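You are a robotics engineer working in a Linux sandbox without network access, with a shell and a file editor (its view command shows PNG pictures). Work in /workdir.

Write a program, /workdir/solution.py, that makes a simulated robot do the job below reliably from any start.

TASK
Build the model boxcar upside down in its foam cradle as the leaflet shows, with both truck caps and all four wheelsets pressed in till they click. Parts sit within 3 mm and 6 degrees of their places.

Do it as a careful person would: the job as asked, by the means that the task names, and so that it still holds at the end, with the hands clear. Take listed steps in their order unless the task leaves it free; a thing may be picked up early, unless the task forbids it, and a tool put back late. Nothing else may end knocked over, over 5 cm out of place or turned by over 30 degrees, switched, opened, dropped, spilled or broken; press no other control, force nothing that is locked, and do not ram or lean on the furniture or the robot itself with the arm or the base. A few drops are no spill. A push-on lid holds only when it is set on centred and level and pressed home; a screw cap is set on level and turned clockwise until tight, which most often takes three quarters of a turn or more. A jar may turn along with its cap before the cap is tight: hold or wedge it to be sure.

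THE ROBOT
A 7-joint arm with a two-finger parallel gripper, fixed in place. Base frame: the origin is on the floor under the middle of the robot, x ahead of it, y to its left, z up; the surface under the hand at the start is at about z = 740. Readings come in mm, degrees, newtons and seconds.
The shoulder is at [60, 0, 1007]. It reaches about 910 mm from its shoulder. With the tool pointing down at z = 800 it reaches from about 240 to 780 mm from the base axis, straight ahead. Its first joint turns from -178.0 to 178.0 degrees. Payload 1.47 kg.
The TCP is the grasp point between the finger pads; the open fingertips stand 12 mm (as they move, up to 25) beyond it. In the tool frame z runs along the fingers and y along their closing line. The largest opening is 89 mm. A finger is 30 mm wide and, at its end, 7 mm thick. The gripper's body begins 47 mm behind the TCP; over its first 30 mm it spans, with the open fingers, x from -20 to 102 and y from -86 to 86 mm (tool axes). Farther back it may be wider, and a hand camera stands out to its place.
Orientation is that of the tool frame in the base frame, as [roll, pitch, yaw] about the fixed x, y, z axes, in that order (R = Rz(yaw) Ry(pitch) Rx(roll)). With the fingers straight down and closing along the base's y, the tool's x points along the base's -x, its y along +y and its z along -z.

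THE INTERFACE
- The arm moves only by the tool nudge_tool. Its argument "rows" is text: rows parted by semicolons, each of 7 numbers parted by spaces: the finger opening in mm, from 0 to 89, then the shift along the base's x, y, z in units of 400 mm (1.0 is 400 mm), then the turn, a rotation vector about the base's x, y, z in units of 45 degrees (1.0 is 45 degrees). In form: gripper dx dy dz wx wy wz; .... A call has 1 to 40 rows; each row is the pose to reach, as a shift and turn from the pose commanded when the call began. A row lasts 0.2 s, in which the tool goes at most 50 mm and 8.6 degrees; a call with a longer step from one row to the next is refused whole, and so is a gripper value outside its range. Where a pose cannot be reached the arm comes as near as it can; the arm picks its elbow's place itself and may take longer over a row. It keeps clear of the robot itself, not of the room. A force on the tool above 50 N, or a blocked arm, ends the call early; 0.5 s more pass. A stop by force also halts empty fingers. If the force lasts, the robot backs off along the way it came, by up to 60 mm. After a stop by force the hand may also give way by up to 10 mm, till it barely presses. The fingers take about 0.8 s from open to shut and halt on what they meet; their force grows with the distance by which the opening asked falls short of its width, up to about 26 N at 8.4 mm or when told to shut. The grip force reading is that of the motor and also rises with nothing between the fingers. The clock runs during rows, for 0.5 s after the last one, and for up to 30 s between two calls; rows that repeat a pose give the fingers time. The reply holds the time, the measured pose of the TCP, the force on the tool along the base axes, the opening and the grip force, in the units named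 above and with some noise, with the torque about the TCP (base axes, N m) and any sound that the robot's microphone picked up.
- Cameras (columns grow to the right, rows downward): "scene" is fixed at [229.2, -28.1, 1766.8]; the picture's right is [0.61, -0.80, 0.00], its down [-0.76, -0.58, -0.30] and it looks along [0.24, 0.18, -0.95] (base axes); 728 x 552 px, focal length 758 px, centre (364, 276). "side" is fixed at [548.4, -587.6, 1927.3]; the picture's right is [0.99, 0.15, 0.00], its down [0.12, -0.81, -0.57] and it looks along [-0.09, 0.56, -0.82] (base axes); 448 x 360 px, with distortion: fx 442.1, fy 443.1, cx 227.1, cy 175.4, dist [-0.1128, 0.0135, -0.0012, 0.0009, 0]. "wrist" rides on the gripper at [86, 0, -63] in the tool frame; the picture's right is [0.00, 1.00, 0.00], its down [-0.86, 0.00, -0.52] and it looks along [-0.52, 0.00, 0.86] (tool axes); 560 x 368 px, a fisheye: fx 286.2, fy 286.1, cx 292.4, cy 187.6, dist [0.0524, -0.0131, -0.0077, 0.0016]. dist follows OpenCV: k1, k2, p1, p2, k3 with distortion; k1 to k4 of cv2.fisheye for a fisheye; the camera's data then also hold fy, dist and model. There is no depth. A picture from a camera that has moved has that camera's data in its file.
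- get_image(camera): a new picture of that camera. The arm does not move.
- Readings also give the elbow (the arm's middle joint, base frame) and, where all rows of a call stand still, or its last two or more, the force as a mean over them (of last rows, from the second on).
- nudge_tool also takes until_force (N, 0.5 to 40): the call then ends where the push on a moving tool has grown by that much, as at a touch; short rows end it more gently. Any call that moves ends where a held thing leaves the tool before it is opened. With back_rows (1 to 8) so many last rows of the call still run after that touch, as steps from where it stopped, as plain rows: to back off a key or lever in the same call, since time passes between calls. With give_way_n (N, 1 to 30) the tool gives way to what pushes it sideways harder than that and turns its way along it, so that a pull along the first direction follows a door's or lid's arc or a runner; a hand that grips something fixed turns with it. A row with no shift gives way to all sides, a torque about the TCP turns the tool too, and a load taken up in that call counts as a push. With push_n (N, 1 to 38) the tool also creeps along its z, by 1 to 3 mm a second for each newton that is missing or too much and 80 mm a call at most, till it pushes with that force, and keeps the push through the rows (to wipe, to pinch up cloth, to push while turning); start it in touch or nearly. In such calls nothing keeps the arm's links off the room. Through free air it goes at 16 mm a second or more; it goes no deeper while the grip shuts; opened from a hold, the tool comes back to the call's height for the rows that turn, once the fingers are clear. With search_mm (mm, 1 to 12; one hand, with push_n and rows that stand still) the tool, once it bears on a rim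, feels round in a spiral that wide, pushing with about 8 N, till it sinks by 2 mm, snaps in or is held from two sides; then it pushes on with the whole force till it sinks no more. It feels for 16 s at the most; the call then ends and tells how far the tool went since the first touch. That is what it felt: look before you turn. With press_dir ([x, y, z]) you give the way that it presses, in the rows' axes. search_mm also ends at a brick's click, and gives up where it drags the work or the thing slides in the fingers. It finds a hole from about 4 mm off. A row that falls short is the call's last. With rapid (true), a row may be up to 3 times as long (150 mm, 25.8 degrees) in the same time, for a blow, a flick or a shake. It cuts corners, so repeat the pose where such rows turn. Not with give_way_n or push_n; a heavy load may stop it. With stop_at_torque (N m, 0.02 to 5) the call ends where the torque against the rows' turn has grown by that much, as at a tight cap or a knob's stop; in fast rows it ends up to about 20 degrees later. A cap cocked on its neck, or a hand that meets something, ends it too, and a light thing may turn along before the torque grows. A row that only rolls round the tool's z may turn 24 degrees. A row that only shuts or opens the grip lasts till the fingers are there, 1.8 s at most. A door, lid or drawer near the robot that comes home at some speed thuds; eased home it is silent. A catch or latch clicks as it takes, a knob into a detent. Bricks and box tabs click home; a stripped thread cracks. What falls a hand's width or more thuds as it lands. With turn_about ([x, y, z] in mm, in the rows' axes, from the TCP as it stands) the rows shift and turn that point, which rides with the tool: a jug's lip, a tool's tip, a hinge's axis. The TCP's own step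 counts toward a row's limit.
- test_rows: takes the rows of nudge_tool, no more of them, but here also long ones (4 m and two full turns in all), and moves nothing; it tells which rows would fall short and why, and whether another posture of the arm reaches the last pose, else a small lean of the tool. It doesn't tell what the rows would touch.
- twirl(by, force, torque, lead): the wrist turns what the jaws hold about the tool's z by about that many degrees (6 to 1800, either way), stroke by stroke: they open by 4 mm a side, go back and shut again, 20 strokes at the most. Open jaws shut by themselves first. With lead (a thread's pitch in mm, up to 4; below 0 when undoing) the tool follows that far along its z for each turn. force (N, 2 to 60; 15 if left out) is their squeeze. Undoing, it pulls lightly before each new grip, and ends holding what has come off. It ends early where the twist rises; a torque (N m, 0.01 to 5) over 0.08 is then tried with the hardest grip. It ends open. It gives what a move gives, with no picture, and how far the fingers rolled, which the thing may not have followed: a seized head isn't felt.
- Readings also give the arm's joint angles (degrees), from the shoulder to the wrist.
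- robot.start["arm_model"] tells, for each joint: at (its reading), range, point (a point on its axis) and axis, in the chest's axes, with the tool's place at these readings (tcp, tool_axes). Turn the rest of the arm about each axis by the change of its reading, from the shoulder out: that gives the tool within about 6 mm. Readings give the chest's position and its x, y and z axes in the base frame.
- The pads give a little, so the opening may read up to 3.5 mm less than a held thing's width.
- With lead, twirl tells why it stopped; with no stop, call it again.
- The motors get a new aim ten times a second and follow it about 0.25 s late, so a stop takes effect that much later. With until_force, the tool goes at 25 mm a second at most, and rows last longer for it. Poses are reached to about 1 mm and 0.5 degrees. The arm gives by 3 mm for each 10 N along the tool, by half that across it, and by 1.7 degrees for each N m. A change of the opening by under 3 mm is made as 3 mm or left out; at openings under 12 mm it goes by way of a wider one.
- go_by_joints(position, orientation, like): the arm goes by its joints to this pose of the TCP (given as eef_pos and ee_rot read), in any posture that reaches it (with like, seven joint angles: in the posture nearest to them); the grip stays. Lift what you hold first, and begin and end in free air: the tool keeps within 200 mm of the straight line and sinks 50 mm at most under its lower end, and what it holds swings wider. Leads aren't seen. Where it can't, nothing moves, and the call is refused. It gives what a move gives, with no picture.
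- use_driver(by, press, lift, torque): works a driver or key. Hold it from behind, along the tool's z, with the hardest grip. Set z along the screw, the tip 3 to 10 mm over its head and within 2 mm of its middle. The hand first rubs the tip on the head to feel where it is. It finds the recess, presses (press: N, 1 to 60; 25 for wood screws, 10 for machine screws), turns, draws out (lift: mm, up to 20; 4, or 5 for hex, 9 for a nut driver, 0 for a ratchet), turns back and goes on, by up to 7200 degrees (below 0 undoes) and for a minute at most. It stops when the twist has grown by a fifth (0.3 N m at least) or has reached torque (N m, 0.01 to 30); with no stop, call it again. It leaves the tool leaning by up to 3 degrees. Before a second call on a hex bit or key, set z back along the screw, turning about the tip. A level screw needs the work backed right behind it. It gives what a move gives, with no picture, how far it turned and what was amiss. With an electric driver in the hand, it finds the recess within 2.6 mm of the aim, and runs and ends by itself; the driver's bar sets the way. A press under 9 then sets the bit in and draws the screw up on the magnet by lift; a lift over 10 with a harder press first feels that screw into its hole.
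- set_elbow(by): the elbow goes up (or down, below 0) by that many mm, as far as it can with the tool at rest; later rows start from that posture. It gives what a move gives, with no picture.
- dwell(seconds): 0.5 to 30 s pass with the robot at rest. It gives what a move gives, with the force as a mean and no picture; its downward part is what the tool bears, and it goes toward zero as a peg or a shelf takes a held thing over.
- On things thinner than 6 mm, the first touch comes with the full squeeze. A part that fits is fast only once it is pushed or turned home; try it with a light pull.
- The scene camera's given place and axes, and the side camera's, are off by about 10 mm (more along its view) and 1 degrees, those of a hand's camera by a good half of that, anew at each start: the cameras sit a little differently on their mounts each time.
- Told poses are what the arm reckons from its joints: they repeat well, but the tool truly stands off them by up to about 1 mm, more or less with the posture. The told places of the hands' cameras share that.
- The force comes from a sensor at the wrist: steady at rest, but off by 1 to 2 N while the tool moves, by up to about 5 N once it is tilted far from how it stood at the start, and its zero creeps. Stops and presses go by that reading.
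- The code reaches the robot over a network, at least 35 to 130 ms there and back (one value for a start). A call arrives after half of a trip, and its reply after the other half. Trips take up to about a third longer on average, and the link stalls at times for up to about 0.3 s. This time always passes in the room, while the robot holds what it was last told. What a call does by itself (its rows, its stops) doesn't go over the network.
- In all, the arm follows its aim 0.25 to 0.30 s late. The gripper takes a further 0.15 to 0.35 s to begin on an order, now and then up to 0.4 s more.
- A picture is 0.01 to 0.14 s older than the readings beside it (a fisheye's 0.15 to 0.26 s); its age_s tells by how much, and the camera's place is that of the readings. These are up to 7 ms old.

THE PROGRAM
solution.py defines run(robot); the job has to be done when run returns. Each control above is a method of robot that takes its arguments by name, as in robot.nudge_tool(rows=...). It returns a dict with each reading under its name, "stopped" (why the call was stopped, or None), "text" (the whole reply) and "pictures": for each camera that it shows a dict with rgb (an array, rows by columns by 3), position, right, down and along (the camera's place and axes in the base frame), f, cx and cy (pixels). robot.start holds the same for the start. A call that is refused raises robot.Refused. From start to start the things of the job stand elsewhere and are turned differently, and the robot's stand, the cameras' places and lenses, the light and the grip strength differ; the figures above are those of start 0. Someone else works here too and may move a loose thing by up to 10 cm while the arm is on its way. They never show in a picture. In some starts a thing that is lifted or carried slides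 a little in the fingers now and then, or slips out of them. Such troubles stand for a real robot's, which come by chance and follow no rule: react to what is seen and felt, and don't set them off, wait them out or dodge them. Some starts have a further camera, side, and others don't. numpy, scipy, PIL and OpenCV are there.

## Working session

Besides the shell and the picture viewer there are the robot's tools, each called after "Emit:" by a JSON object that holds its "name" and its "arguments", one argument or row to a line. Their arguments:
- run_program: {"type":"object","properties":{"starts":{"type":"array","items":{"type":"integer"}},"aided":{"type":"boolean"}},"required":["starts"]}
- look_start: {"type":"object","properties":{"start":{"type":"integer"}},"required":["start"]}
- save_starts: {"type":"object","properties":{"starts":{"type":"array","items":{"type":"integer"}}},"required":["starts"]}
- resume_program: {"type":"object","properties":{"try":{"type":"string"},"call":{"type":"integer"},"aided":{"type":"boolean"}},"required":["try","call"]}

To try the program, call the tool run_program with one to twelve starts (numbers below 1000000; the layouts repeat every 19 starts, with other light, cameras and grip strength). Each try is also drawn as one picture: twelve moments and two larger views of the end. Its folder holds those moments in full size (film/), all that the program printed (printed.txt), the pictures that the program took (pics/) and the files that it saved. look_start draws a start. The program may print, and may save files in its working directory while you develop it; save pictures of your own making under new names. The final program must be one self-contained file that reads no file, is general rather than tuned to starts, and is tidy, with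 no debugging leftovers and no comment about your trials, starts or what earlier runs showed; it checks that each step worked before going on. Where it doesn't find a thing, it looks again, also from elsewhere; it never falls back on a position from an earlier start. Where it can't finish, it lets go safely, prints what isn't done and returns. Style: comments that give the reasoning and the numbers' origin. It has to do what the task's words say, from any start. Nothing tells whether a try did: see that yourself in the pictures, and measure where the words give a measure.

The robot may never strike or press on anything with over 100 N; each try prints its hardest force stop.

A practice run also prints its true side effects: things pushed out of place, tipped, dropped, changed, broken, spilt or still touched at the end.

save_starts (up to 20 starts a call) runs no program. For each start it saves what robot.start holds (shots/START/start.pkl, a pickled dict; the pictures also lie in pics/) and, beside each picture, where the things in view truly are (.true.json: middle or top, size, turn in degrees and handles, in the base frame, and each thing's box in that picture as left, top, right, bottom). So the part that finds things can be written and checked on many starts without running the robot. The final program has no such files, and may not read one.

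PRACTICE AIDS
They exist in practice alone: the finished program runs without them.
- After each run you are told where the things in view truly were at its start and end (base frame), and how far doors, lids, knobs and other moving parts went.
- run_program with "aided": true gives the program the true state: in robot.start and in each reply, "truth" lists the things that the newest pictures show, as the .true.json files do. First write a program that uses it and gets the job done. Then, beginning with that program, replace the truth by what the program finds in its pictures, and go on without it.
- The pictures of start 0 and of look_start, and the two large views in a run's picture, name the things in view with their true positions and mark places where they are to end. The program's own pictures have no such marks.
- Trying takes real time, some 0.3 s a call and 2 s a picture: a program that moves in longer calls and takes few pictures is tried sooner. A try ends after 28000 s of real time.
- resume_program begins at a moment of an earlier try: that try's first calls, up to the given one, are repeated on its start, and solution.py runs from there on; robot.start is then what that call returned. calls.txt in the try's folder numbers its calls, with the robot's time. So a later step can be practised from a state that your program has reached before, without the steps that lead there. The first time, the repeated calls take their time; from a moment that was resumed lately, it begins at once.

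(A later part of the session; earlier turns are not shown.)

```bash
cd /workdir; cat > t_sheet.py <<'E'
import sys,cv2,numpy as np
run=sys.argv[1]; ids=eval(sys.argv[2]); cols=int(sys.argv[3]); s=float(sys.argv[4])
ims=[]
for i in ids:
    im=cv2.imread(f'{run}/pics/{i:03d}_wrist.png'); im=(255*(im/255.)**0.7).astype(np.uint8)
    cv2.putText(im,str(i),(3,22),0,.8,(0,0,255),2); ims.append(cv2.resize(im,None,fx=s,fy=s,interpolation=cv2.INTER_AREA))
while len(ims)%cols: ims.append(ims[0]*0)
cv2.imwrite('v/a.png',np.vstack([np.hstack(ims[k:k+cols]) for k in range(0,len(ims),cols)]))
E
python t_sheet.py runs/042_start407 "[145,158,161,165,169,172,176,180,184,187,190,207,210,214,217,221,234,237,240,243,248,261,266,269,273,276,280,283]" 4 0.7; cat src/j_survey.py src/i_stray.py
```

```text
# ---------------------------------------------------------------- getting to know the bench

TABLE_HEIGHT = 740.0  # as told; the body is then touched to get its true height


def first_glance(pictures):
    """The body's rough pose from the pictures of cameras that have not been calibrated."""
    views = [View(picture, told_pose(picture), Guess(np.eye(4), np.ones(6))) for picture in pictures]
    body, _ = red_oblong(views, TABLE_HEIGHT + BODY_HEIGHT)
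    # Its edges give the heading to a degree, but the arm may hide them from one camera or another.
    fitted = (body_in(view, body) for view in views)
    return next((flat(*body[:3, 3], yaw_of(T)) for T in fitted if T is not None), body)


def locate_body(arm):
    """Finds the body, and with it the true mount of the hand's camera: (pilot, [(view, body in it), ...])."""
    body = first_glance(arm.robot.start["pictures"].values())
    pilot, found = Pilot(arm, Bench(body)), []
    bench = pilot.bench
    pilot.leave_shelving()
    # Views from opposite sides tell an offset of the camera from an offset of the body.
    for distance, turn in ((260, 90), (190, 0), (190, 180), (260, 0), (260, 180)):
        view = pilot.look_at(bench.body[:3, 3], distance, yaw_of(bench.body) + turn)
        seen = body_in(view, bench.body) if view else None
        if seen is not None:
            if not found:
                bench.set_body(flat(*seen[:2, 3], bench.body[2, 3], yaw_of(seen)))
            found.append((view, inv(view.camera()) @ seen))
        if len(found) == 3:
            break
    else:
        raise Trouble("the boxcar's body was not found")
    bench.set_body(calibrate(found, arm.mount, bench.body))
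    above = bench.body @ pose((0, 0, tip_length(0) + 12), downward(180))
    if not (pilot.travel(above, 0) and arm.feel(-22 * UP, TOUCH)):
        raise Trouble("the body could not be touched")
    touched = flat(*bench.body[:2, 3], arm.tool[2, 3] - tip_length(0), yaw_of(bench.body))
    arm.rise(30)
    arm.jaws(89)
    bench.set_body(calibrate(found, arm.mount, touched))
    return pilot, found


def survey(pilot, found):
    """Looks over the whole table. The far views of the body also fix its heading better."""
    bench, views = pilot.bench, []
    # Six views from 270 mm cover the table; the first and the last take in the leaflet's corners.
    for x, y in ((-290, 80), (-280, -110), (-90, -120), (110, -120), (310, -110), (320, 80)):
        views.append(pilot.look_at(apply(bench.frame, (x, y, 0)), 270))
    views = [view for view in views if view]
    found = found + [(view, inv(view.camera()) @ bench.body) for view in views]
    bench.set_body(calibrate(found, pilot.arm.mount, bench.body))
    views = [view for view, _ in found]
    for x, y, distance in ((-250, 40, 330), (250, 40, 330), (-200, 20, 230), (200, 20, 230)):
        leaflet, sure = find_leaflet(views, bench)
        if sure:
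            break
        view = pilot.look_at(apply(bench.frame, (x, y, 0)), distance)
        views += [view] if view else []
    bench.leaflet = leaflet
    for view in views[3:]:
        notice(view, bench)


def sweep(pilot, near, distance):
    """Pictures of the table where it is marked as unseen, from near this point outwards."""
    bench = pilot.bench
    free = ~hidden(bench.cells + UP, bench.frame[:3, 3] + 1e5 * UP, bench.fixed_blocks())
    point = near
    for _ in range(14):
        bench.unseen[norm(bench.cells - point) < 40] = 0
        view = pilot.look_at(point, distance)
        if view:
            yield view
        unseen = cv2.GaussianBlur(bench.unseen * free, (0, 0), 3) * bench.unseen * free
        if unseen.max() < 0.05:
            return
        point = bench.cells.reshape(-1, 3)[(unseen * np.exp(-norm(bench.cells - near) / 80)).argmax()]


def search(pilot, kind, near, fallen):
    """Looks near a point, then everywhere again from other heights, till it has found one more such part.

    A part that has fallen may lie any way up, so what has its colour is examined from several sides.
    """
    bench, known = pilot.bench, pilot.bench.loose(kind)
    near = near * [1, 1, 0] + bench.level * UP
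    bench.unseen[norm(bench.cells - near) < 170] = 1
    leads, tried = [], []
    for distance, examinations in ((250, 2 * fallen), (230, 4), (180, 3)):
        for view in sweep(pilot, near, distance):
            plan = notice(view, bench)
            new = [thing for thing in bench.loose(kind) if thing not in known and thing.score > 0.45]
            dbg('search', kind.name, apply(inv(bench.frame), view.camera()[:3, 3])[:2], [round(t.score, 2) for t in new])
            if new:
                return True
            # Most parts come to rest within some 120 mm of where they fell.
            leads += [(strength / (1 + (norm((point - near)[:2]) / 150) ** 2), point)
                      for strength, point in hints(kind, plan, bench) if strength > 0.2]
        for _ in range(examinations):
            leads = [(strength, point) for strength, point in leads if all(norm(point - other) > 35 for other in tried)]
            if leads:
                tried.append(max(leads, key=lambda lead: lead[0])[1])
                if examine(pilot, kind, tried[-1]):
                    return True
        bench.unseen[:] = 1
    return False


# ---------------------------------------------------------------- finding a part that lies any way up

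FOAM = Shape([box(-125, 125, -39, 39, 0, 29)])
PAINTED = Shape([box(-114, 114, -28, 28, 29, BODY_HEIGHT)])


def grown(mask, cells):
    return cv2.dilate(mask.astype(np.uint8), np.ones((2 * cells + 1,) * 2)) > 0


def strangeness(plan, bench):
    """0 where the plan has the colour of what is known to be there, 1 where it has another."""
    eye = plan.view.camera()[:3, 3]
    layers = [(FOAM, bench.frame), (PAINTED, bench.frame)]
    layers += [(t.kind.shape, t.T) for t in sorted(bench.things, key=lambda t: t.middle()[2]) if t.score > 0.5]
    rays, front = unit(plan.points - eye), np.where(plan.shown & bench.over_table(plan.points, 3), 0, -1)
    for k, (shape, T) in enumerate(layers, 1):
        corners = unit(apply(T, shape.corners) - eye)
        axis = unit(corners.mean(0))
        mask = plan.framed & (rays @ axis > (corners @ axis).min())
        mask[mask] = shape.hides(apply(inv(T), eye + 900 * rays[mask]), apply(inv(T), eye))
        front[mask] = k
    strange = (front >= 0).astype(np.float32)
    for k in np.unique(front[front >= 0]):
        usual, near = np.median(plan.tints[front == k], axis=0), grown(front == k, 2)
        light, red, blue = (plan.tints[near] - usual).T
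        # Shadows and side faces are darker by up to a half, and a little paler.
        odd = np.max([ramp(light, 0.15, 0.3), ramp(-light, 0.6, 0.9),
                      ramp(np.hypot(red, blue) - 0.25 * norm(usual[1:]), 0.05, 0.11)], axis=0)
        strange[near] = np.minimum(strange[near], odd * (k == 0 or layers[k - 1][0] is not WHEELSET.shape))
    return cv2.medianBlur(strange, 3)


def votes_for(kind, plan, bench):
    """For a part speaks its own colour in a strange place; against it, a known thing of another colour."""
    strange = strangeness(plan, bench)
    alike = np.maximum(plan.maps[kind], strange * (kind is WHEELSET))
    # A wheelset's polished wheels mirror what they lie on, so the usual colour says little against one.
    votes = plan.framed * (strange * alike - (1 - alike) * (1 - 0.7 * strange) * (0.3 if kind is WHEELSET else 1))
    # A patch that is much wider than the part is something else.
    around = cv2.GaussianBlur(np.maximum(votes, 0), (0, 0), 16 if kind is UNDERFRAME else 6)
    return (votes - 2 * np.maximum(around - 0.55, 0)).astype(np.float32)


def hints(kind, plan, bench):
    """Where a picture shows something of this kind's colour that isn't known: (strength, point)."""
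    votes = cv2.GaussianBlur(np.maximum(votes_for(kind, plan, bench), 0), (0, 0), 3 + kind.high[0] / 15)
    eye, blocks = plan.view.camera()[:3, 3], bench.blocks()
    votes *= bench.over_table(plan.points, -5)
    for _ in range(4):
        at = np.unravel_index(votes.argmax(), votes.shape)
        # It lies where its line of sight first meets something.
        ray = np.linspace(eye, plan.points[at], 60)
        yield votes[at], ray[max(30, (~hidden(ray, eye, blocks)).sum() - 1)]
        votes[norm(plan.points - plan.points[at]) < 20 + kind.high[0]] = 0


class Hunt:
    """The search for a part's pose near a point, in pictures from several sides. It works on poses of the middle."""

    def __init__(self, kind, near, views, bench):
        self.kind, self.near, self.bench, self.plans = kind, near, bench, [Plan(view, bench) for view in views]
        self.votes = [votes_for(kind, plan, bench) for plan in self.plans]
        self.rows = kind.shape.rows[RANDOM.permutation(len(kind.shape.rows))[:120]] - [kind.middle, *np.zeros((3, 3))]
        self.inner = self.rows[:, 0] - 0.8 * (self.rows[:, 2] + self.rows[:, 3])
        self.radii = np.sqrt((self.inner**2).mean(0).sum() - (self.inner**2).mean(0))  # about its three axes
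        # The votes that the part's edges could win in plain sight.
        plain = Guess(pose(near - kind.middle), np.ones(6))
        self.full = max(30, sum(Sighting(view, kind.shape, plain).outline().share.sum() for view in views))

    def colour(self, points, votes):
        """The mean vote of the pictures on these points."""
        total = 0
        for plan, vote in zip(self.plans, votes):
            eye, corner = plan.view.camera()[:3, 3], plan.points[0, 0]
            rays = (points - eye) @ spin("z", plan.yaw)
            cells = (rays * ((corner - eye)[2] / rays[..., 2:]) + (eye - corner) @ spin("z", plan.yaw)) / plan.STEP
            total = total + cv2.remap(vote, cells[..., :2].astype(np.float32), None, cv2.INTER_LINEAR)
        # No point can lie within the table, the cradle or the body.
        x, y, z = np.moveaxis(apply(inv(self.bench.frame), points), -1, 0)
        buried = -z
        for length, width, height in (FOAM.corners.max(0), PAINTED.corners.max(0)):
            buried = np.maximum(buried, np.minimum(np.minimum(length - abs(x), width - abs(y)), height - z) - 1)
        return total / len(votes) - 0.3 * np.clip(buried, 0, 5)

    def edges(self, poses):
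        """How well the part's edges lie on edges of the pictures, in each of these poses."""
        total = 0
        for plan in self.plans:
            T = inv(plan.view.camera()) @ poses
            rows = np.einsum("nij,mkj->knmi", T[:, :3, :3], self.rows, optimize=True)
            points = rows[0] + T[:, None, :3, 3]
            uv = plan.view.project(points)
            normals = unit(plan.view.project(points + 0.1 * rows[1]) - uv)[..., ::-1] * [1, -1]
            faces = ((rows[2:] * points).sum(-1) < 0).sum(0)
            tensor = cv2.remap(plan.view.tensor, uv.astype(np.float32), None, cv2.INTER_LINEAR)
            total = total + (sharpness(tensor, normals, 20) ** 2 * np.choose(faces, (0, 1, 0.5))).mean(1)
        return total / len(self.plans)

    def merit(self, poses, votes, sharp):
        points = np.swapaxes(poses[:, :3, :3] @ self.inner[:120 if sharp else 60].T, 1, 2) + poses[:, None, :3, 3]
        return self.colour(points, votes).mean(1) + (2 * self.edges(poses) if sharp else 0)

    def climb(self, poses, steps, blur, sharp):
        """Tries random moves of these sizes (mm) on each pose, and keeps what gains. The best come first."""
        votes = [cv2.GaussianBlur(vote, (0, 0), blur) for vote in self.votes]
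        merits = self.merit(poses, votes, sharp)
        for step in steps:
            moves = RANDOM.normal(size=(len(poses), 6)) * (RANDOM.random((len(poses), 6)) < 0.5)
            tried = poses @ twists(moves * step * np.r_[1, 1, 1, np.degrees(1 / self.radii)])
            gains = self.merit(tried, votes, sharp) - merits
            poses[gains > 0], merits = tried[gains > 0], merits + np.maximum(gains, 0)
        return poses[np.argsort(-merits)]

    def distinct(self, poses, count, apart):
        """The first few of these poses that differ by so much."""
        spreads = poses[:, :3, :3] * self.inner.var(0) @ np.swapaxes(poses[:, :3, :3], 1, 2)
        marks = np.c_[poses[:, :3, 3], spreads.reshape(-1, 9) / self.radii.max()]
        kept, left = [], np.arange(len(poses))
        while len(left) and len(kept) < count:
            kept.append(left[0])
            left = left[norm(marks[left] - marks[left[0]]) > apart]
        return poses[kept]

    def seeds(self, count=12000):
        """Random poses with a point of the part where the pictures agree on its colour."""
        steps = np.arange(-60, 60, 3.0)
        floor = grid_of(self.near[0] + steps, self.near[1] + steps) + self.bench.level * UP
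        points = np.vstack([floor + z * UP for z in np.arange(2, 100, 4.0)])
        chances = np.clip(self.colour(points, self.votes), 0.001, 1) ** 3 * np.exp(-norm(points - self.near) / 25)
        poses = twists(np.c_[np.zeros((count, 5)), RANDOM.uniform(-180, 180, count)])
        # Most parts land about upright.
        poses[:, :3, :3] = poses[:, :3, :3] @ Rotation.from_quat(
            RANDOM.normal(size=(count, 4)) + RANDOM.choice([0, 8], (count, 1)) * [0, 0, 0, 1]).as_matrix()
        poses[:, :3, 3] = RANDOM.choice(points.reshape(-1, 3), count, p=(chances / chances.sum()).ravel())
        return poses @ twists(np.c_[-RANDOM.choice(self.inner, count), np.zeros((count, 3))])

    def leads(self):
        """The best poses of a random search, on the colours first and then on the edges."""
        poses = self.climb(self.seeds(), [], 2, False)[:1000]
        poses = self.climb(poses, np.geomspace(5, 1, 50), 1, False)
        poses = self.climb(self.distinct(poses, 150, 2), np.geomspace(2, 0.5, 40), 0.5, True)
        # A part's outline looks much the same when it is turned over or end for end.
        turns = np.array([pose(turn=turn) for turn in Rotation.create_group("O").as_matrix()])
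        poses = (self.distinct(poses, 8, 3)[:, None] @ turns).reshape(-1, 4, 4)
        poses = self.climb(poses, np.geomspace(3, 1, 30), 1, False)
        return self.climb(poses[:100], np.geomspace(2, 0.4, 70), 0.5, True)[:8]

    def judge(self, T, askew=True):
        """Fits the part from this pose to all the pictures. Returns it as a thing, with its merit."""
        kind, bench, sightings = self.kind, self.bench, []
        guess = Guess(T @ pose(-kind.middle), [3, 3, 3, 8, 8, 8] if askew else [3, 3, 0.3, 0.01, 0.01, 8])
        known = [(t.kind.shape, t.T) for t in bench.things if norm(t.middle() - T[:3, 3]) < 60 + t.kind.high[0]]
        for plan in self.plans:
            screens = [Sighting(plan.view, shape, Guess(S, np.ones(6))) for shape, S in known + [(BODY, bench.body)]]
            sightings.append(Sighting(plan.view, kind.shape, guess, screens=screens))
        fit(sightings, [guess], (3, 2, 1.5, 1.5))
        thing = Thing(kind, kind.righted(guess.T), np.mean([s.agreement() for s in sightings]))
        thing.askew, thing.sure = askew, True
        # A part has to rest on something, and can't be within anything. The blocks are right to some 5 mm.
        afloat, within = clearance(thing.blocks(), bench.blocks()), -clearance(thing.blocks(), bench.fixed_blocks())
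        thing.merit = (sum(s.evidence() for s in sightings) / self.full
                       + 0.3 * self.merit((guess.T @ pose(kind.middle))[None], self.votes, False)[0]
                       - 0.02 * max(0, afloat - 5, within - 7))
        return thing

    def find(self, expected=None):
        """The likeliest thing. An expected pose also tells between two that look alike."""
        def worth(thing):
            return thing.merit + (0 if expected is None else 0.02 * thing.T[:3, 2] @ expected[:3, 2])

        middle = pose(self.kind.middle)
        things = [] if expected is None else [self.judge(expected @ middle)]
        for _ in range(3):
            things += map(self.judge, self.leads())
            best = max(things, key=worth)
            if best.merit > 0.4:
                break
        best = max([best] + [self.judge(best.T @ middle @ pose(turn=spin(axis, 180))) for axis in "xyz"], key=worth)
        # If it lies about upright on the table, it is likeliest to lie quite so.
        height = self.bench.level + self.kind.middle[2] - self.kind.low[2]
        upright = self.judge(flat(*best.middle()[:2], height, yaw_of(best.T)), askew=False)
        self.dev = [round(t.merit, 2) for t in (best, upright)]
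        alike = lean_of(best.T) < 5 and norm(best.middle() - upright.middle()) < 3
        if alike or upright.merit > best.merit - 0.03 * (lean_of(best.T) < 20):
            return upright
        # Shading can put a fit out by 15 degrees, but with nothing to lean on, a part lies on one of its faces.
        down = best.T[:3, :3] @ self.kind.rest(-best.T[2, :3])
        rested = tipping(down, -UP, best.middle()) @ best.T
        if down[2] < -0.93 and lean_of(rested) > 20 and clearance(best.blocks(), self.bench.blocks()[1:]) > 2:
            best.T = self.kind.grounded(rested, self.bench.level)
        return best


def examine(pilot, kind, point, expected=None):
    """Looks at a place from three sides and enters the part that lies there. Tells whether there is one."""
    bench = pilot.bench
    sides = unit(np.array([(0, -0.5, 0.87), (0.45, 0.05, 0.87), (-0.45, 0.05, 0.87)])) @ bench.frame[:3, :3].T
    for first in (True, False):
        views = [pilot.look_at(point, 260 if kind is UNDERFRAME else 180, side=side) for side in sides]
        if not any(views):
            return False
        hunt = Hunt(kind, point, [view for view in views if view], bench)
        thing = hunt.find(expected)
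        dbg('examine', kind.name, apply(inv(bench.frame), point).round(), '->', apply(inv(bench.frame), thing.middle()).round(), 'askew' if thing.askew else 'flat', round(lean_of(thing.T)), hunt.dev, round(thing.score, 2))
        NOTE.setdefault('hunts', []).append((len(pilot.arm.robot.log), kind.name, point, expected, thing.T, sum(map(bool, views)), [(t.kind.name, t.T, t.score, t.fitted) for t in bench.things]))
        # A part in its true pose has a merit of 0.2 to 0.7; one that is fitted to something else, up to 0.15.
        if thing.merit < 0.16 - 0.06 * first or not bench.over_table(thing.middle(), -5):
            return False
        if thing.merit > 0.3:
            break
        point, expected = thing.middle(), thing.T
    if thing.score < 0.5:
        return False
    bench.things = [t for t in bench.things if t.score > 0.5 or not t.overlaps(thing)] + [thing]
    return True
```

View /workdir/v/a.png

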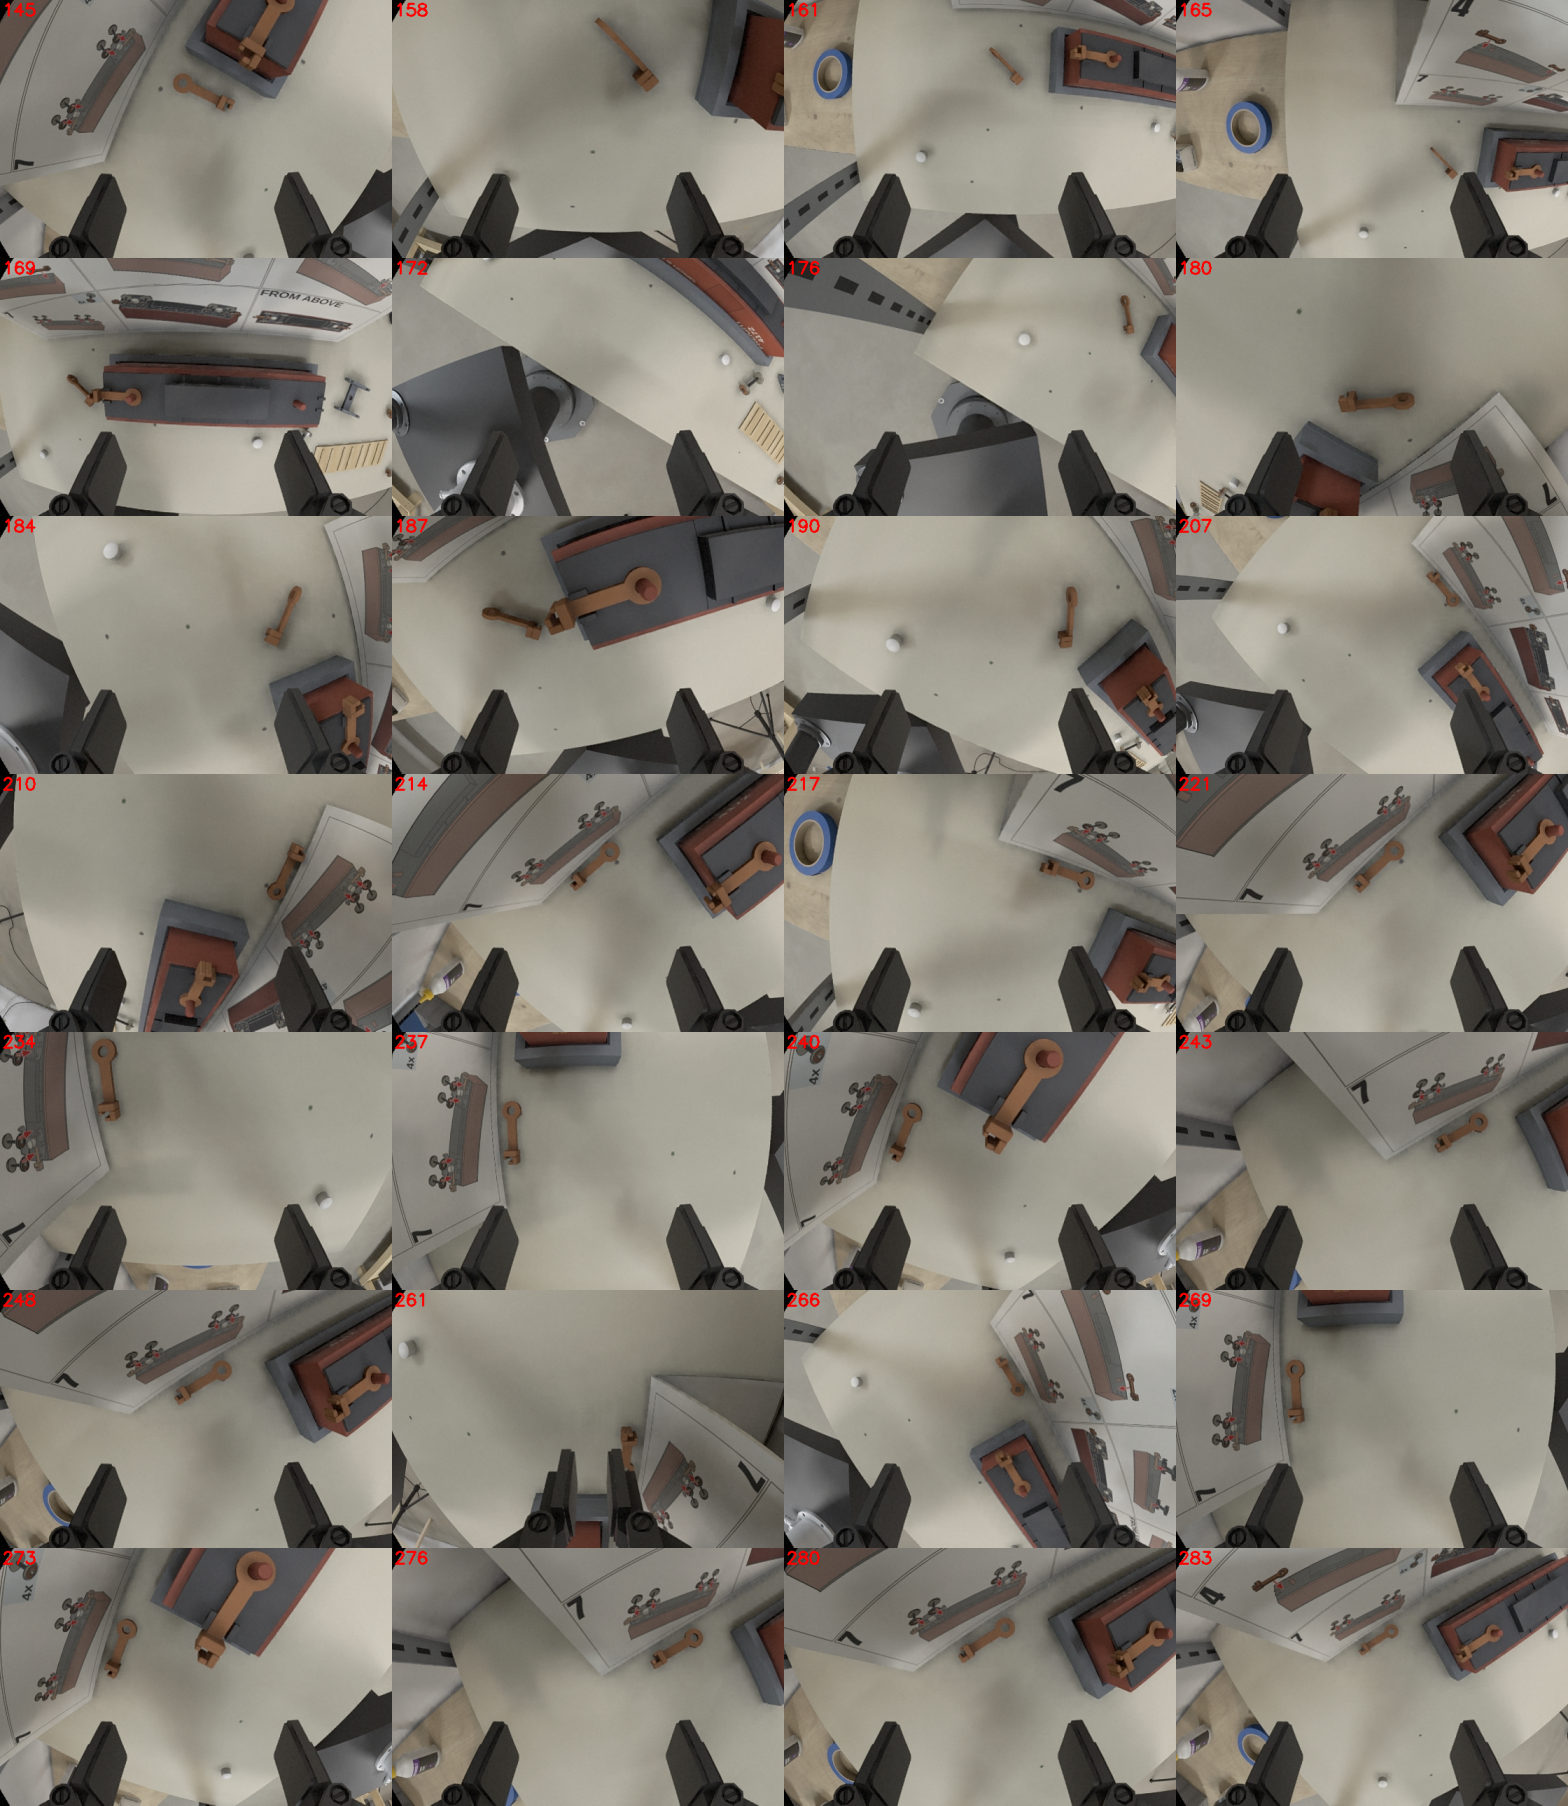

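```bash
cd /workdir; cat dev.py | head -60; cat src/g_pilot.py; paste <(grep get_image runs/042_start407/calls.txt | awk '{print $1}') <(ls runs/042_start407/pics | grep wrist.png | tail -n +2 | cut -c1-3) | tr '\t\n' ': '; cat runs/042_start407/pics/261_wrist.json
```

```text
import pickle,sys,glob
ns={}
def load():
    src=''.join(open(f).read() for f in sorted(glob.glob('/workdir/src/[a-k]_*.py')))
    open('/workdir/_lib.py','w').write(src)
load()
from _lib import *
from mont import mont
def mount_of(start):
    T=pose(start['eef_pos'],Rotation.from_euler('xyz',start['ee_rot'],degrees=True).as_matrix())
    return inv(T)@told_pose(start['pictures']['wrist'])
def draw(sightings,scale=3,gamma=.7,crop=True,margin=15):
    v=sightings[0].view
    im=np.clip(255*(v.rgb/255)**gamma,0,255).astype('uint8')[:,:,::-1]
    im=cv2.resize(im,None,fx=scale,fy=scale,interpolation=cv2.INTER_CUBIC)
    U=[]
    for s in sightings:
        s.outline(); U.append(s.uv)
        for q,o in zip(s.uv,s.outer):
            cv2.circle(im,tuple((((q+.5)*scale-.5)*16).astype(int).tolist()),12,(0,255,0) if o else (255,255,0),-1,cv2.LINE_AA,4)
    U=np.vstack(U)
    if crop and len(U):
        a=np.maximum(U.min(0)-margin,0); b=U.max(0)+margin
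        im=im[int(a[1]*scale):int(b[1]*scale),int(a[0]*scale):int(b[0]*scale)]
    return im
def shapefit(make,par,free,sightings,guesses,reaches=(4,3,2,1.5,1.5,1.2),sp=1.0):
    """joint fit of shape parameters and poses"""
    par=dict(par); p0=dict(par)
    at={g:slice(6*k,6*k+6) for k,g in enumerate(guesses)}; n=6*len(guesses); m=len(free)
    for reach in reaches:
        sh=make(**par); shs=[make(**{**par,k:par[k]+1e-4}) for k in free]
        H=np.diag(np.concatenate([g.spread**-2.0 for g in guesses]+[np.ones(m)/sp**2]))
        b=H@np.concatenate([untwist(inv(g.T)@g.prior) for g in guesses]+[[p0[k]-par[k] for k in free]])
        R=[]
        for s in sightings:
            mine=getattr(s,'vary',True)
            if mine: s.shape=sh
            s.match(reach)
            r,w,sl=s.equations(.8*reach)
            J=np.zeros((len(r),n+m))
            for g,K in sl.items():
                if g in at: J[:,at[g]]=K
            T=s.in_camera(); eye=inv(T)[:3,3]
            if mine:
              for j,s2 in enumerate(shs):
                E=s2.all_edges(eye)
                if len(E)!=len(sh.all_edges(eye)): print('count',free[j]); continue
                J[:,n+j]=((s.view.project(apply(T,E[s.index,0]))-s.uv)*s.normals).sum(1)*1e4
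            H+=J.T@(J*w[:,None]); b+=J.T@(w*r); R.append((r,w))
        d=np.linalg.solve(H,b)
        for g in guesses: g.T=g.T@twist(d[at[g]])
        for j,k in enumerate(free): par[k]+=d[n+j]
    sd=np.sqrt(np.diag(np.linalg.inv(H)))
    r=np.concatenate([x[0] for x in R]); w=np.concatenate([x[1] for x in R])
    print('rms',np.sqrt((r*r*w).sum()/w.sum()).round(3),' '.join('%s=%.2f(%.2f)'%(k,par[k],sd[n+j]) for j,k in enumerate(free)))
    sh=make(**par)
    for s in sightings:
        if getattr(s,'vary',True): s.shape=sh
    return par
np.set_printoptions(precision=2,suppress=True,linewidth=180)
# ---------------------------------------------------------------- ways over the bench

class Thing:
    """A part of the kit where it was last seen. It is askew unless it stands upright on the table.

    It is sure once pictures from several sides have told how it lies; not sure (False) once there
    is reason for doubt; and neither (None) while it has just been seen from above.
    """

    def __init__(self, kind, T, score=1.0, fitted=False):
        self.kind, self.T, self.score, self.fitted = kind, T, score, fitted
        self.askew, self.sure = False, None

    def middle(self):
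        return apply(self.T, self.kind.middle)

    def blocks(self):
        return placed(self.T, blocks_of(self.kind.shape))

    def overlaps(self, other):
        """Whether the two can't both be there. Parts may lie on the holder."""
        if (self.kind is HOLDER) != (other.kind is HOLDER):
            return False
        twins = self.kind is other.kind and norm(self.middle() - other.middle()) < 10
        return twins or clearance(self.blocks(), other.blocks()) < -3


class Bench:
    """What is known of the workplace."""

    def __init__(self, body):
        self.set_body(body)
        self.leaflet = None
        self.things = []
        self.balks = []  # the tool's poses for the grasps and pulls that came to nothing

    def set_body(self, body):
        # The wall is on the far side from the robot.
        if apply(inv(body), SHOULDER)[1] > 0:
            body = body @ flat(yaw=180)
        self.body, self.frame = body, body @ flat(z=-BODY_HEIGHT)
        self.level = self.frame[2, 3]
        xs, ys = (np.arange(low + 5, high, 15.0) for low, high in zip(TABLE_LOW, TABLE_HIGH))
        self.cells = apply(self.frame, grid_of(xs, ys))
        self.unseen = np.ones(self.cells.shape[:2])

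    def leaflet_blocks(self):
        if self.leaflet is None:  # till it is measured, all the room behind the cradle is its own
            return leaflet_blocks(self.frame @ flat(y=45), spare=120)
        return leaflet_blocks(self.leaflet)

    def fixed_blocks(self):
        room = np.vstack([[TABLE_TOP], CRADLE, SURROUNDINGS, FURNITURE])
        return np.vstack([placed(self.frame, room), self.leaflet_blocks()])

    def blocks(self, without=()):
        return np.vstack([self.fixed_blocks()] + [t.blocks() for t in self.things if t not in without])

    def loose(self, kind):
        return [thing for thing in self.things if thing.kind is kind and not thing.fitted]

    def forget(self, thing):
        self.things = [other for other in self.things if other is not thing]

    def balked(self, tool):
        """How often the tool has been near this pose (within 25 mm or degrees) to no avail."""
        return sum(norm(untwist(inv(balk) @ tool)) < 25 for balk in self.balks)

    def over_table(self, points, margin=0.0):
        xy = apply(inv(self.frame), points)[..., :2]
        return (xy > TABLE_LOW + margin).all(-1) & (xy < TABLE_HIGH - margin).all(-1)


def least(values, floor):
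    """The least of the values, or None as soon as one is under the floor."""
    result = np.inf
    for value in values:
        if value < floor:
            return None
        result = min(result, value)
    return result


class Pilot:
    """Takes the hand, and what it holds, from place to place without touching anything."""

    # With the TCP 72 mm up, the fingertips and a held part pass over all that lies on the table.
    HEIGHTS = (72, 90, 110, 135, 170, 220)

    def __init__(self, arm, bench):
        self.arm, self.bench = arm, bench
        self.held, self.in_hand = None, None  # the thing, and its pose in the tool's frame

    def gap(self, posture, opening, obstacles):
        moving = posture.blocks(opening)
        if self.held:
            moving = np.vstack([moving, placed(posture.tool @ self.in_hand, blocks_of(self.held.kind.shape))])
        return clearance(moving, obstacles)

    def raised(self, T, height):
        return shifted(T, max(0.0, self.bench.level + height - T[2, 3]) * UP)

    def ways(self, start, goal):
        """Lists of corners, straight over or by way of the bench's front, the best first."""
        def plumb(T):
            """The tool swung upright under the wrist."""
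            return pose((T[:3, 3] - 247 * T[:3, 2]) * [1, 1, 0] + T[2, 3] * UP, downward(swing_and_heading(T)[1]))

        def in_front(T, height, y, upright):
            """Two corners: forward from T, as it is or swinging upright, and from there to the height."""
            x, _, z = apply(inv(self.bench.frame), T[:3, 3])
            return [pose(apply(self.bench.frame, (np.clip(x, -250, 250), y, level)), turned[:3, :3])
                    for level, turned in ((z, plumb(T) if upright else T), (height, plumb(T)))]

        def cost(corners):
            # A part is carried low, so that it has not far to fall.
            places = np.array([T[:3, 3] for T in [start] + corners])
            heights = (places[1:, 2] + places[:-1, 2]) / 2 - self.bench.level
            return norm(np.diff(places, axis=0)) @ (heights - 45 if self.held else np.ones(len(heights)))

        ways = []
        for height in self.HEIGHTS:
            first, last = self.raised(start, height), self.raised(goal, height)
            ways += [[first, last, goal], [first, plumb(first), plumb(last), last, goal]]
            for y, upright in itertools.product((-85, -140), (True, False)):
                leave, enter = in_front(first, height, y, upright), in_front(last, height, y, upright)[::-1]
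                ways += [[first, *between, last, goal] for between in (enter, leave, leave + enter)]
        return sorted(ways, key=cost)

    def route(self, goal, opening):
        """The rows of the best way that is clear and in reach, or None."""
        arm, obstacles = self.arm, self.bench.blocks(without=[self.held])
        start = Posture(arm.aim)
        first, above, last = (self.gap(Posture(T), opening, obstacles)
                              for T in (arm.aim, self.raised(arm.aim, self.HEIGHTS[0]), goal))
        if last < 0:
            return None

        def gap_at(T):
            """A start that seems to be within something is forgiven, but less so with each millimetre from it."""
            posture, forgiven = Posture(T), max(0.0, -first - norm((T - arm.aim)[:3, 3]) / 5)
            return self.gap(posture, opening, obstacles) + forgiven if posture.sound or not start.sound else -np.inf

        tight, refused = min(12.0, max(0.0, min(first, above)) - 1, last - 1), 0
        for corners in self.ways(arm.aim, goal):
            rows = []
            for a, b in zip([arm.aim] + corners, corners):
                if np.allclose(a, b, atol=1e-3):
                    continue
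                wound = None if rows else arm.wound
                # The hand turns only with 12 mm to spare; it enters and leaves a tight spot straight and slowly.
                turns = norm(untwist(inv(a) @ b)[3:]) > 8
                gap = least(map(gap_at, stride(a, b, 10, wound)), 12 if turns else tight)
                if gap is None:
                    break
                rows += stride(a, b, 32 if gap >= 12 else 14, wound) + [b]  # the repeat keeps the corner from being cut
            else:
                if not rows or arm.can_follow(rows):
                    return rows + [goal]
                refused += 1
                if refused == 3:
                    break
        return None

    def travel(self, goal, opening=None):
        """Goes there by a clear way, if there is one, and tells whether it arrived."""
        arm = self.arm
        for _ in range(3):
            self.raise_elbow()
            rows = self.route(goal, arm.width if opening is None else min(opening, arm.width))
            if rows is None:
                return False
            if opening is not None and opening < arm.opening:
                arm.jaws(opening)
            if arm.follow(rows):
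                if opening is not None and opening != arm.opening:
                    arm.jaws(opening)
                return True
            # The robot tells of a lost part up to a call late, which is no reason to stay.
            if self.held or "left the tool" not in str(arm.stopped):
                break
        return False

    def raise_elbow(self):
        """The arm lets its elbow drift sideways, but ways are planned for an elbow that is up."""
        if abs(cross(UP, Posture(self.arm.tool).outward) @ (self.arm.elbow - SHOULDER)) > 45:
            self.arm.note(self.arm.robot.set_elbow(by=100))

    def leave_shelving(self):
        """The hand may start among the shelves, its camera tucked behind their post. It feels its way out."""
        arm, frame = self.arm, self.bench.frame
        for _ in range(16):
            x, y, _ = apply(inv(frame), arm.aim[:3, 3])
            if x > -250:
                return
            away = frame[:3, :3] @ (x - SHELF_POST[0], y - SHELF_POST[1], 0)
            if norm(away) < 160 and away @ arm.aim[:3, 0] < 0:  # the post is within the camera's reach
                way = unit(unit(away) - arm.aim[:3, 0])
            elif y > -150 and x < -320:  # the arm swings round the post
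                way = cross(Posture(arm.aim).outward, UP)
            else:
                way = frame[:3, 0]
            if arm.feel(30 * way, 5, 2):
                arm.go(shifted(arm.aim, 12 * unit(unit(arm.force * [1, 1, 0]) - 0.5 * way)), 4)

    def viewpoints(self, point, distance, heading=None, side=UP):
        """Poses that show this point, best first: from that side, with the camera towards that heading."""
        camera = self.arm.mount.T[:3, 3]
        wish = swing_and_heading(self.arm.aim)[1] if heading is None else heading
        outward = np.cross(unit((point - SHOULDER) * [1, 1, 0]), UP)
        options = []
        for turn, pitch, lean in itertools.product(range(0, 360, 30), (0, 20), (0, 15, 30)):
            axes = Rotation.from_rotvec(lean * outward, degrees=True).as_matrix()
            axes = axes @ downward(wish + turn) @ spin("y", pitch)
            for aside in (0,) if side is UP else (0, -25, 25):
                # The fingers leave the picture free from -6 to 43 degrees off the tool's z.
                sight = axes @ spin("x", aside) @ spin("y", -20) @ UP
                slant = np.degrees(np.arccos(min(1, -sight @ side)))
                cost = slant + 0.3 * lean + abs(wrap(turn)) * (0.05 if heading is None else 0.5)
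                options.append((cost, pose(point - distance * sight - axes @ camera, axes)))
        obstacles = self.bench.blocks(without=[self.held])
        for _, T in sorted(options, key=lambda option: option[0]):
            posture = Posture(T)
            if posture.sound and abs(posture.wind) < 135 and self.gap(posture, 89, obstacles) > 20:
                yield T

    def look_at(self, point, distance, heading=None, side=UP):
        """A picture of this point from about so far away, or None where the hand can't get to see it."""
        for T in itertools.islice(self.viewpoints(point, distance, heading, side), 4):
            if self.travel(T, 89):
                return self.arm.look()
        return None


5:006 9:011 13:016 22:028 25:031 29:036 33:040 37:045 40:049 44:055 53:067 56:070 59:074 66:082 70:087 79:098 82:101 85:104 92:112 96:117 106:129 109:132 116:140 120:145 131:158 134:161 138:165 141:169 144:172 147:176 151:180 154:184 157:187 160:190 175:207 178:210 181:214 184:217 188:221 199:234 202:237 205:240 208:243 212:248 224:261 229:266 232:269 235:273 238:276 242:280 245:283 248:287 251:290 254:293 258:297 261:300 264:304 267:307 270:310 274:314 277:317 280:321 283:324 286:327 290:331 293:334 296:338 299:341 302:344 306:348 309:351 312:355 315:358 318:361 322:365 325:368 328:371 331:375 334:378 338:382 341:385 344:388 347:391 350:395 354:399 357:402 360:405 363:408 366:411 370:416 373:419 376:422 379:425 382:428 386:432 389:436 392:439 395:442 398:445 402:449 405:452 408:455 411:459 414:462 418:466 421:469 424:472 427:475 430:478 434:483 437:486 440:489 443:492 446:495 450:499 453:502 456:506 459:509 462:512 466:516 469:519 472:522 475:525 478:528 482:533 485:536 488:539 491:542 494:545 498:549 501:552 {"position": [266.9, 456.2, 874.2], "right": [0.7038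, 0.7104, -0.0005], "down": [0.6074, -0.6015, 0.5189], "along": [0.3683, -0.3656, -0.8548], "f": 286.2, "cx": 292.4, "cy": 187.6, "fy": 286.1, "dist": [0.0524, -0.0131, -0.0077, 0.0016], "model": "fisheye", "age_s": 0.187}
```

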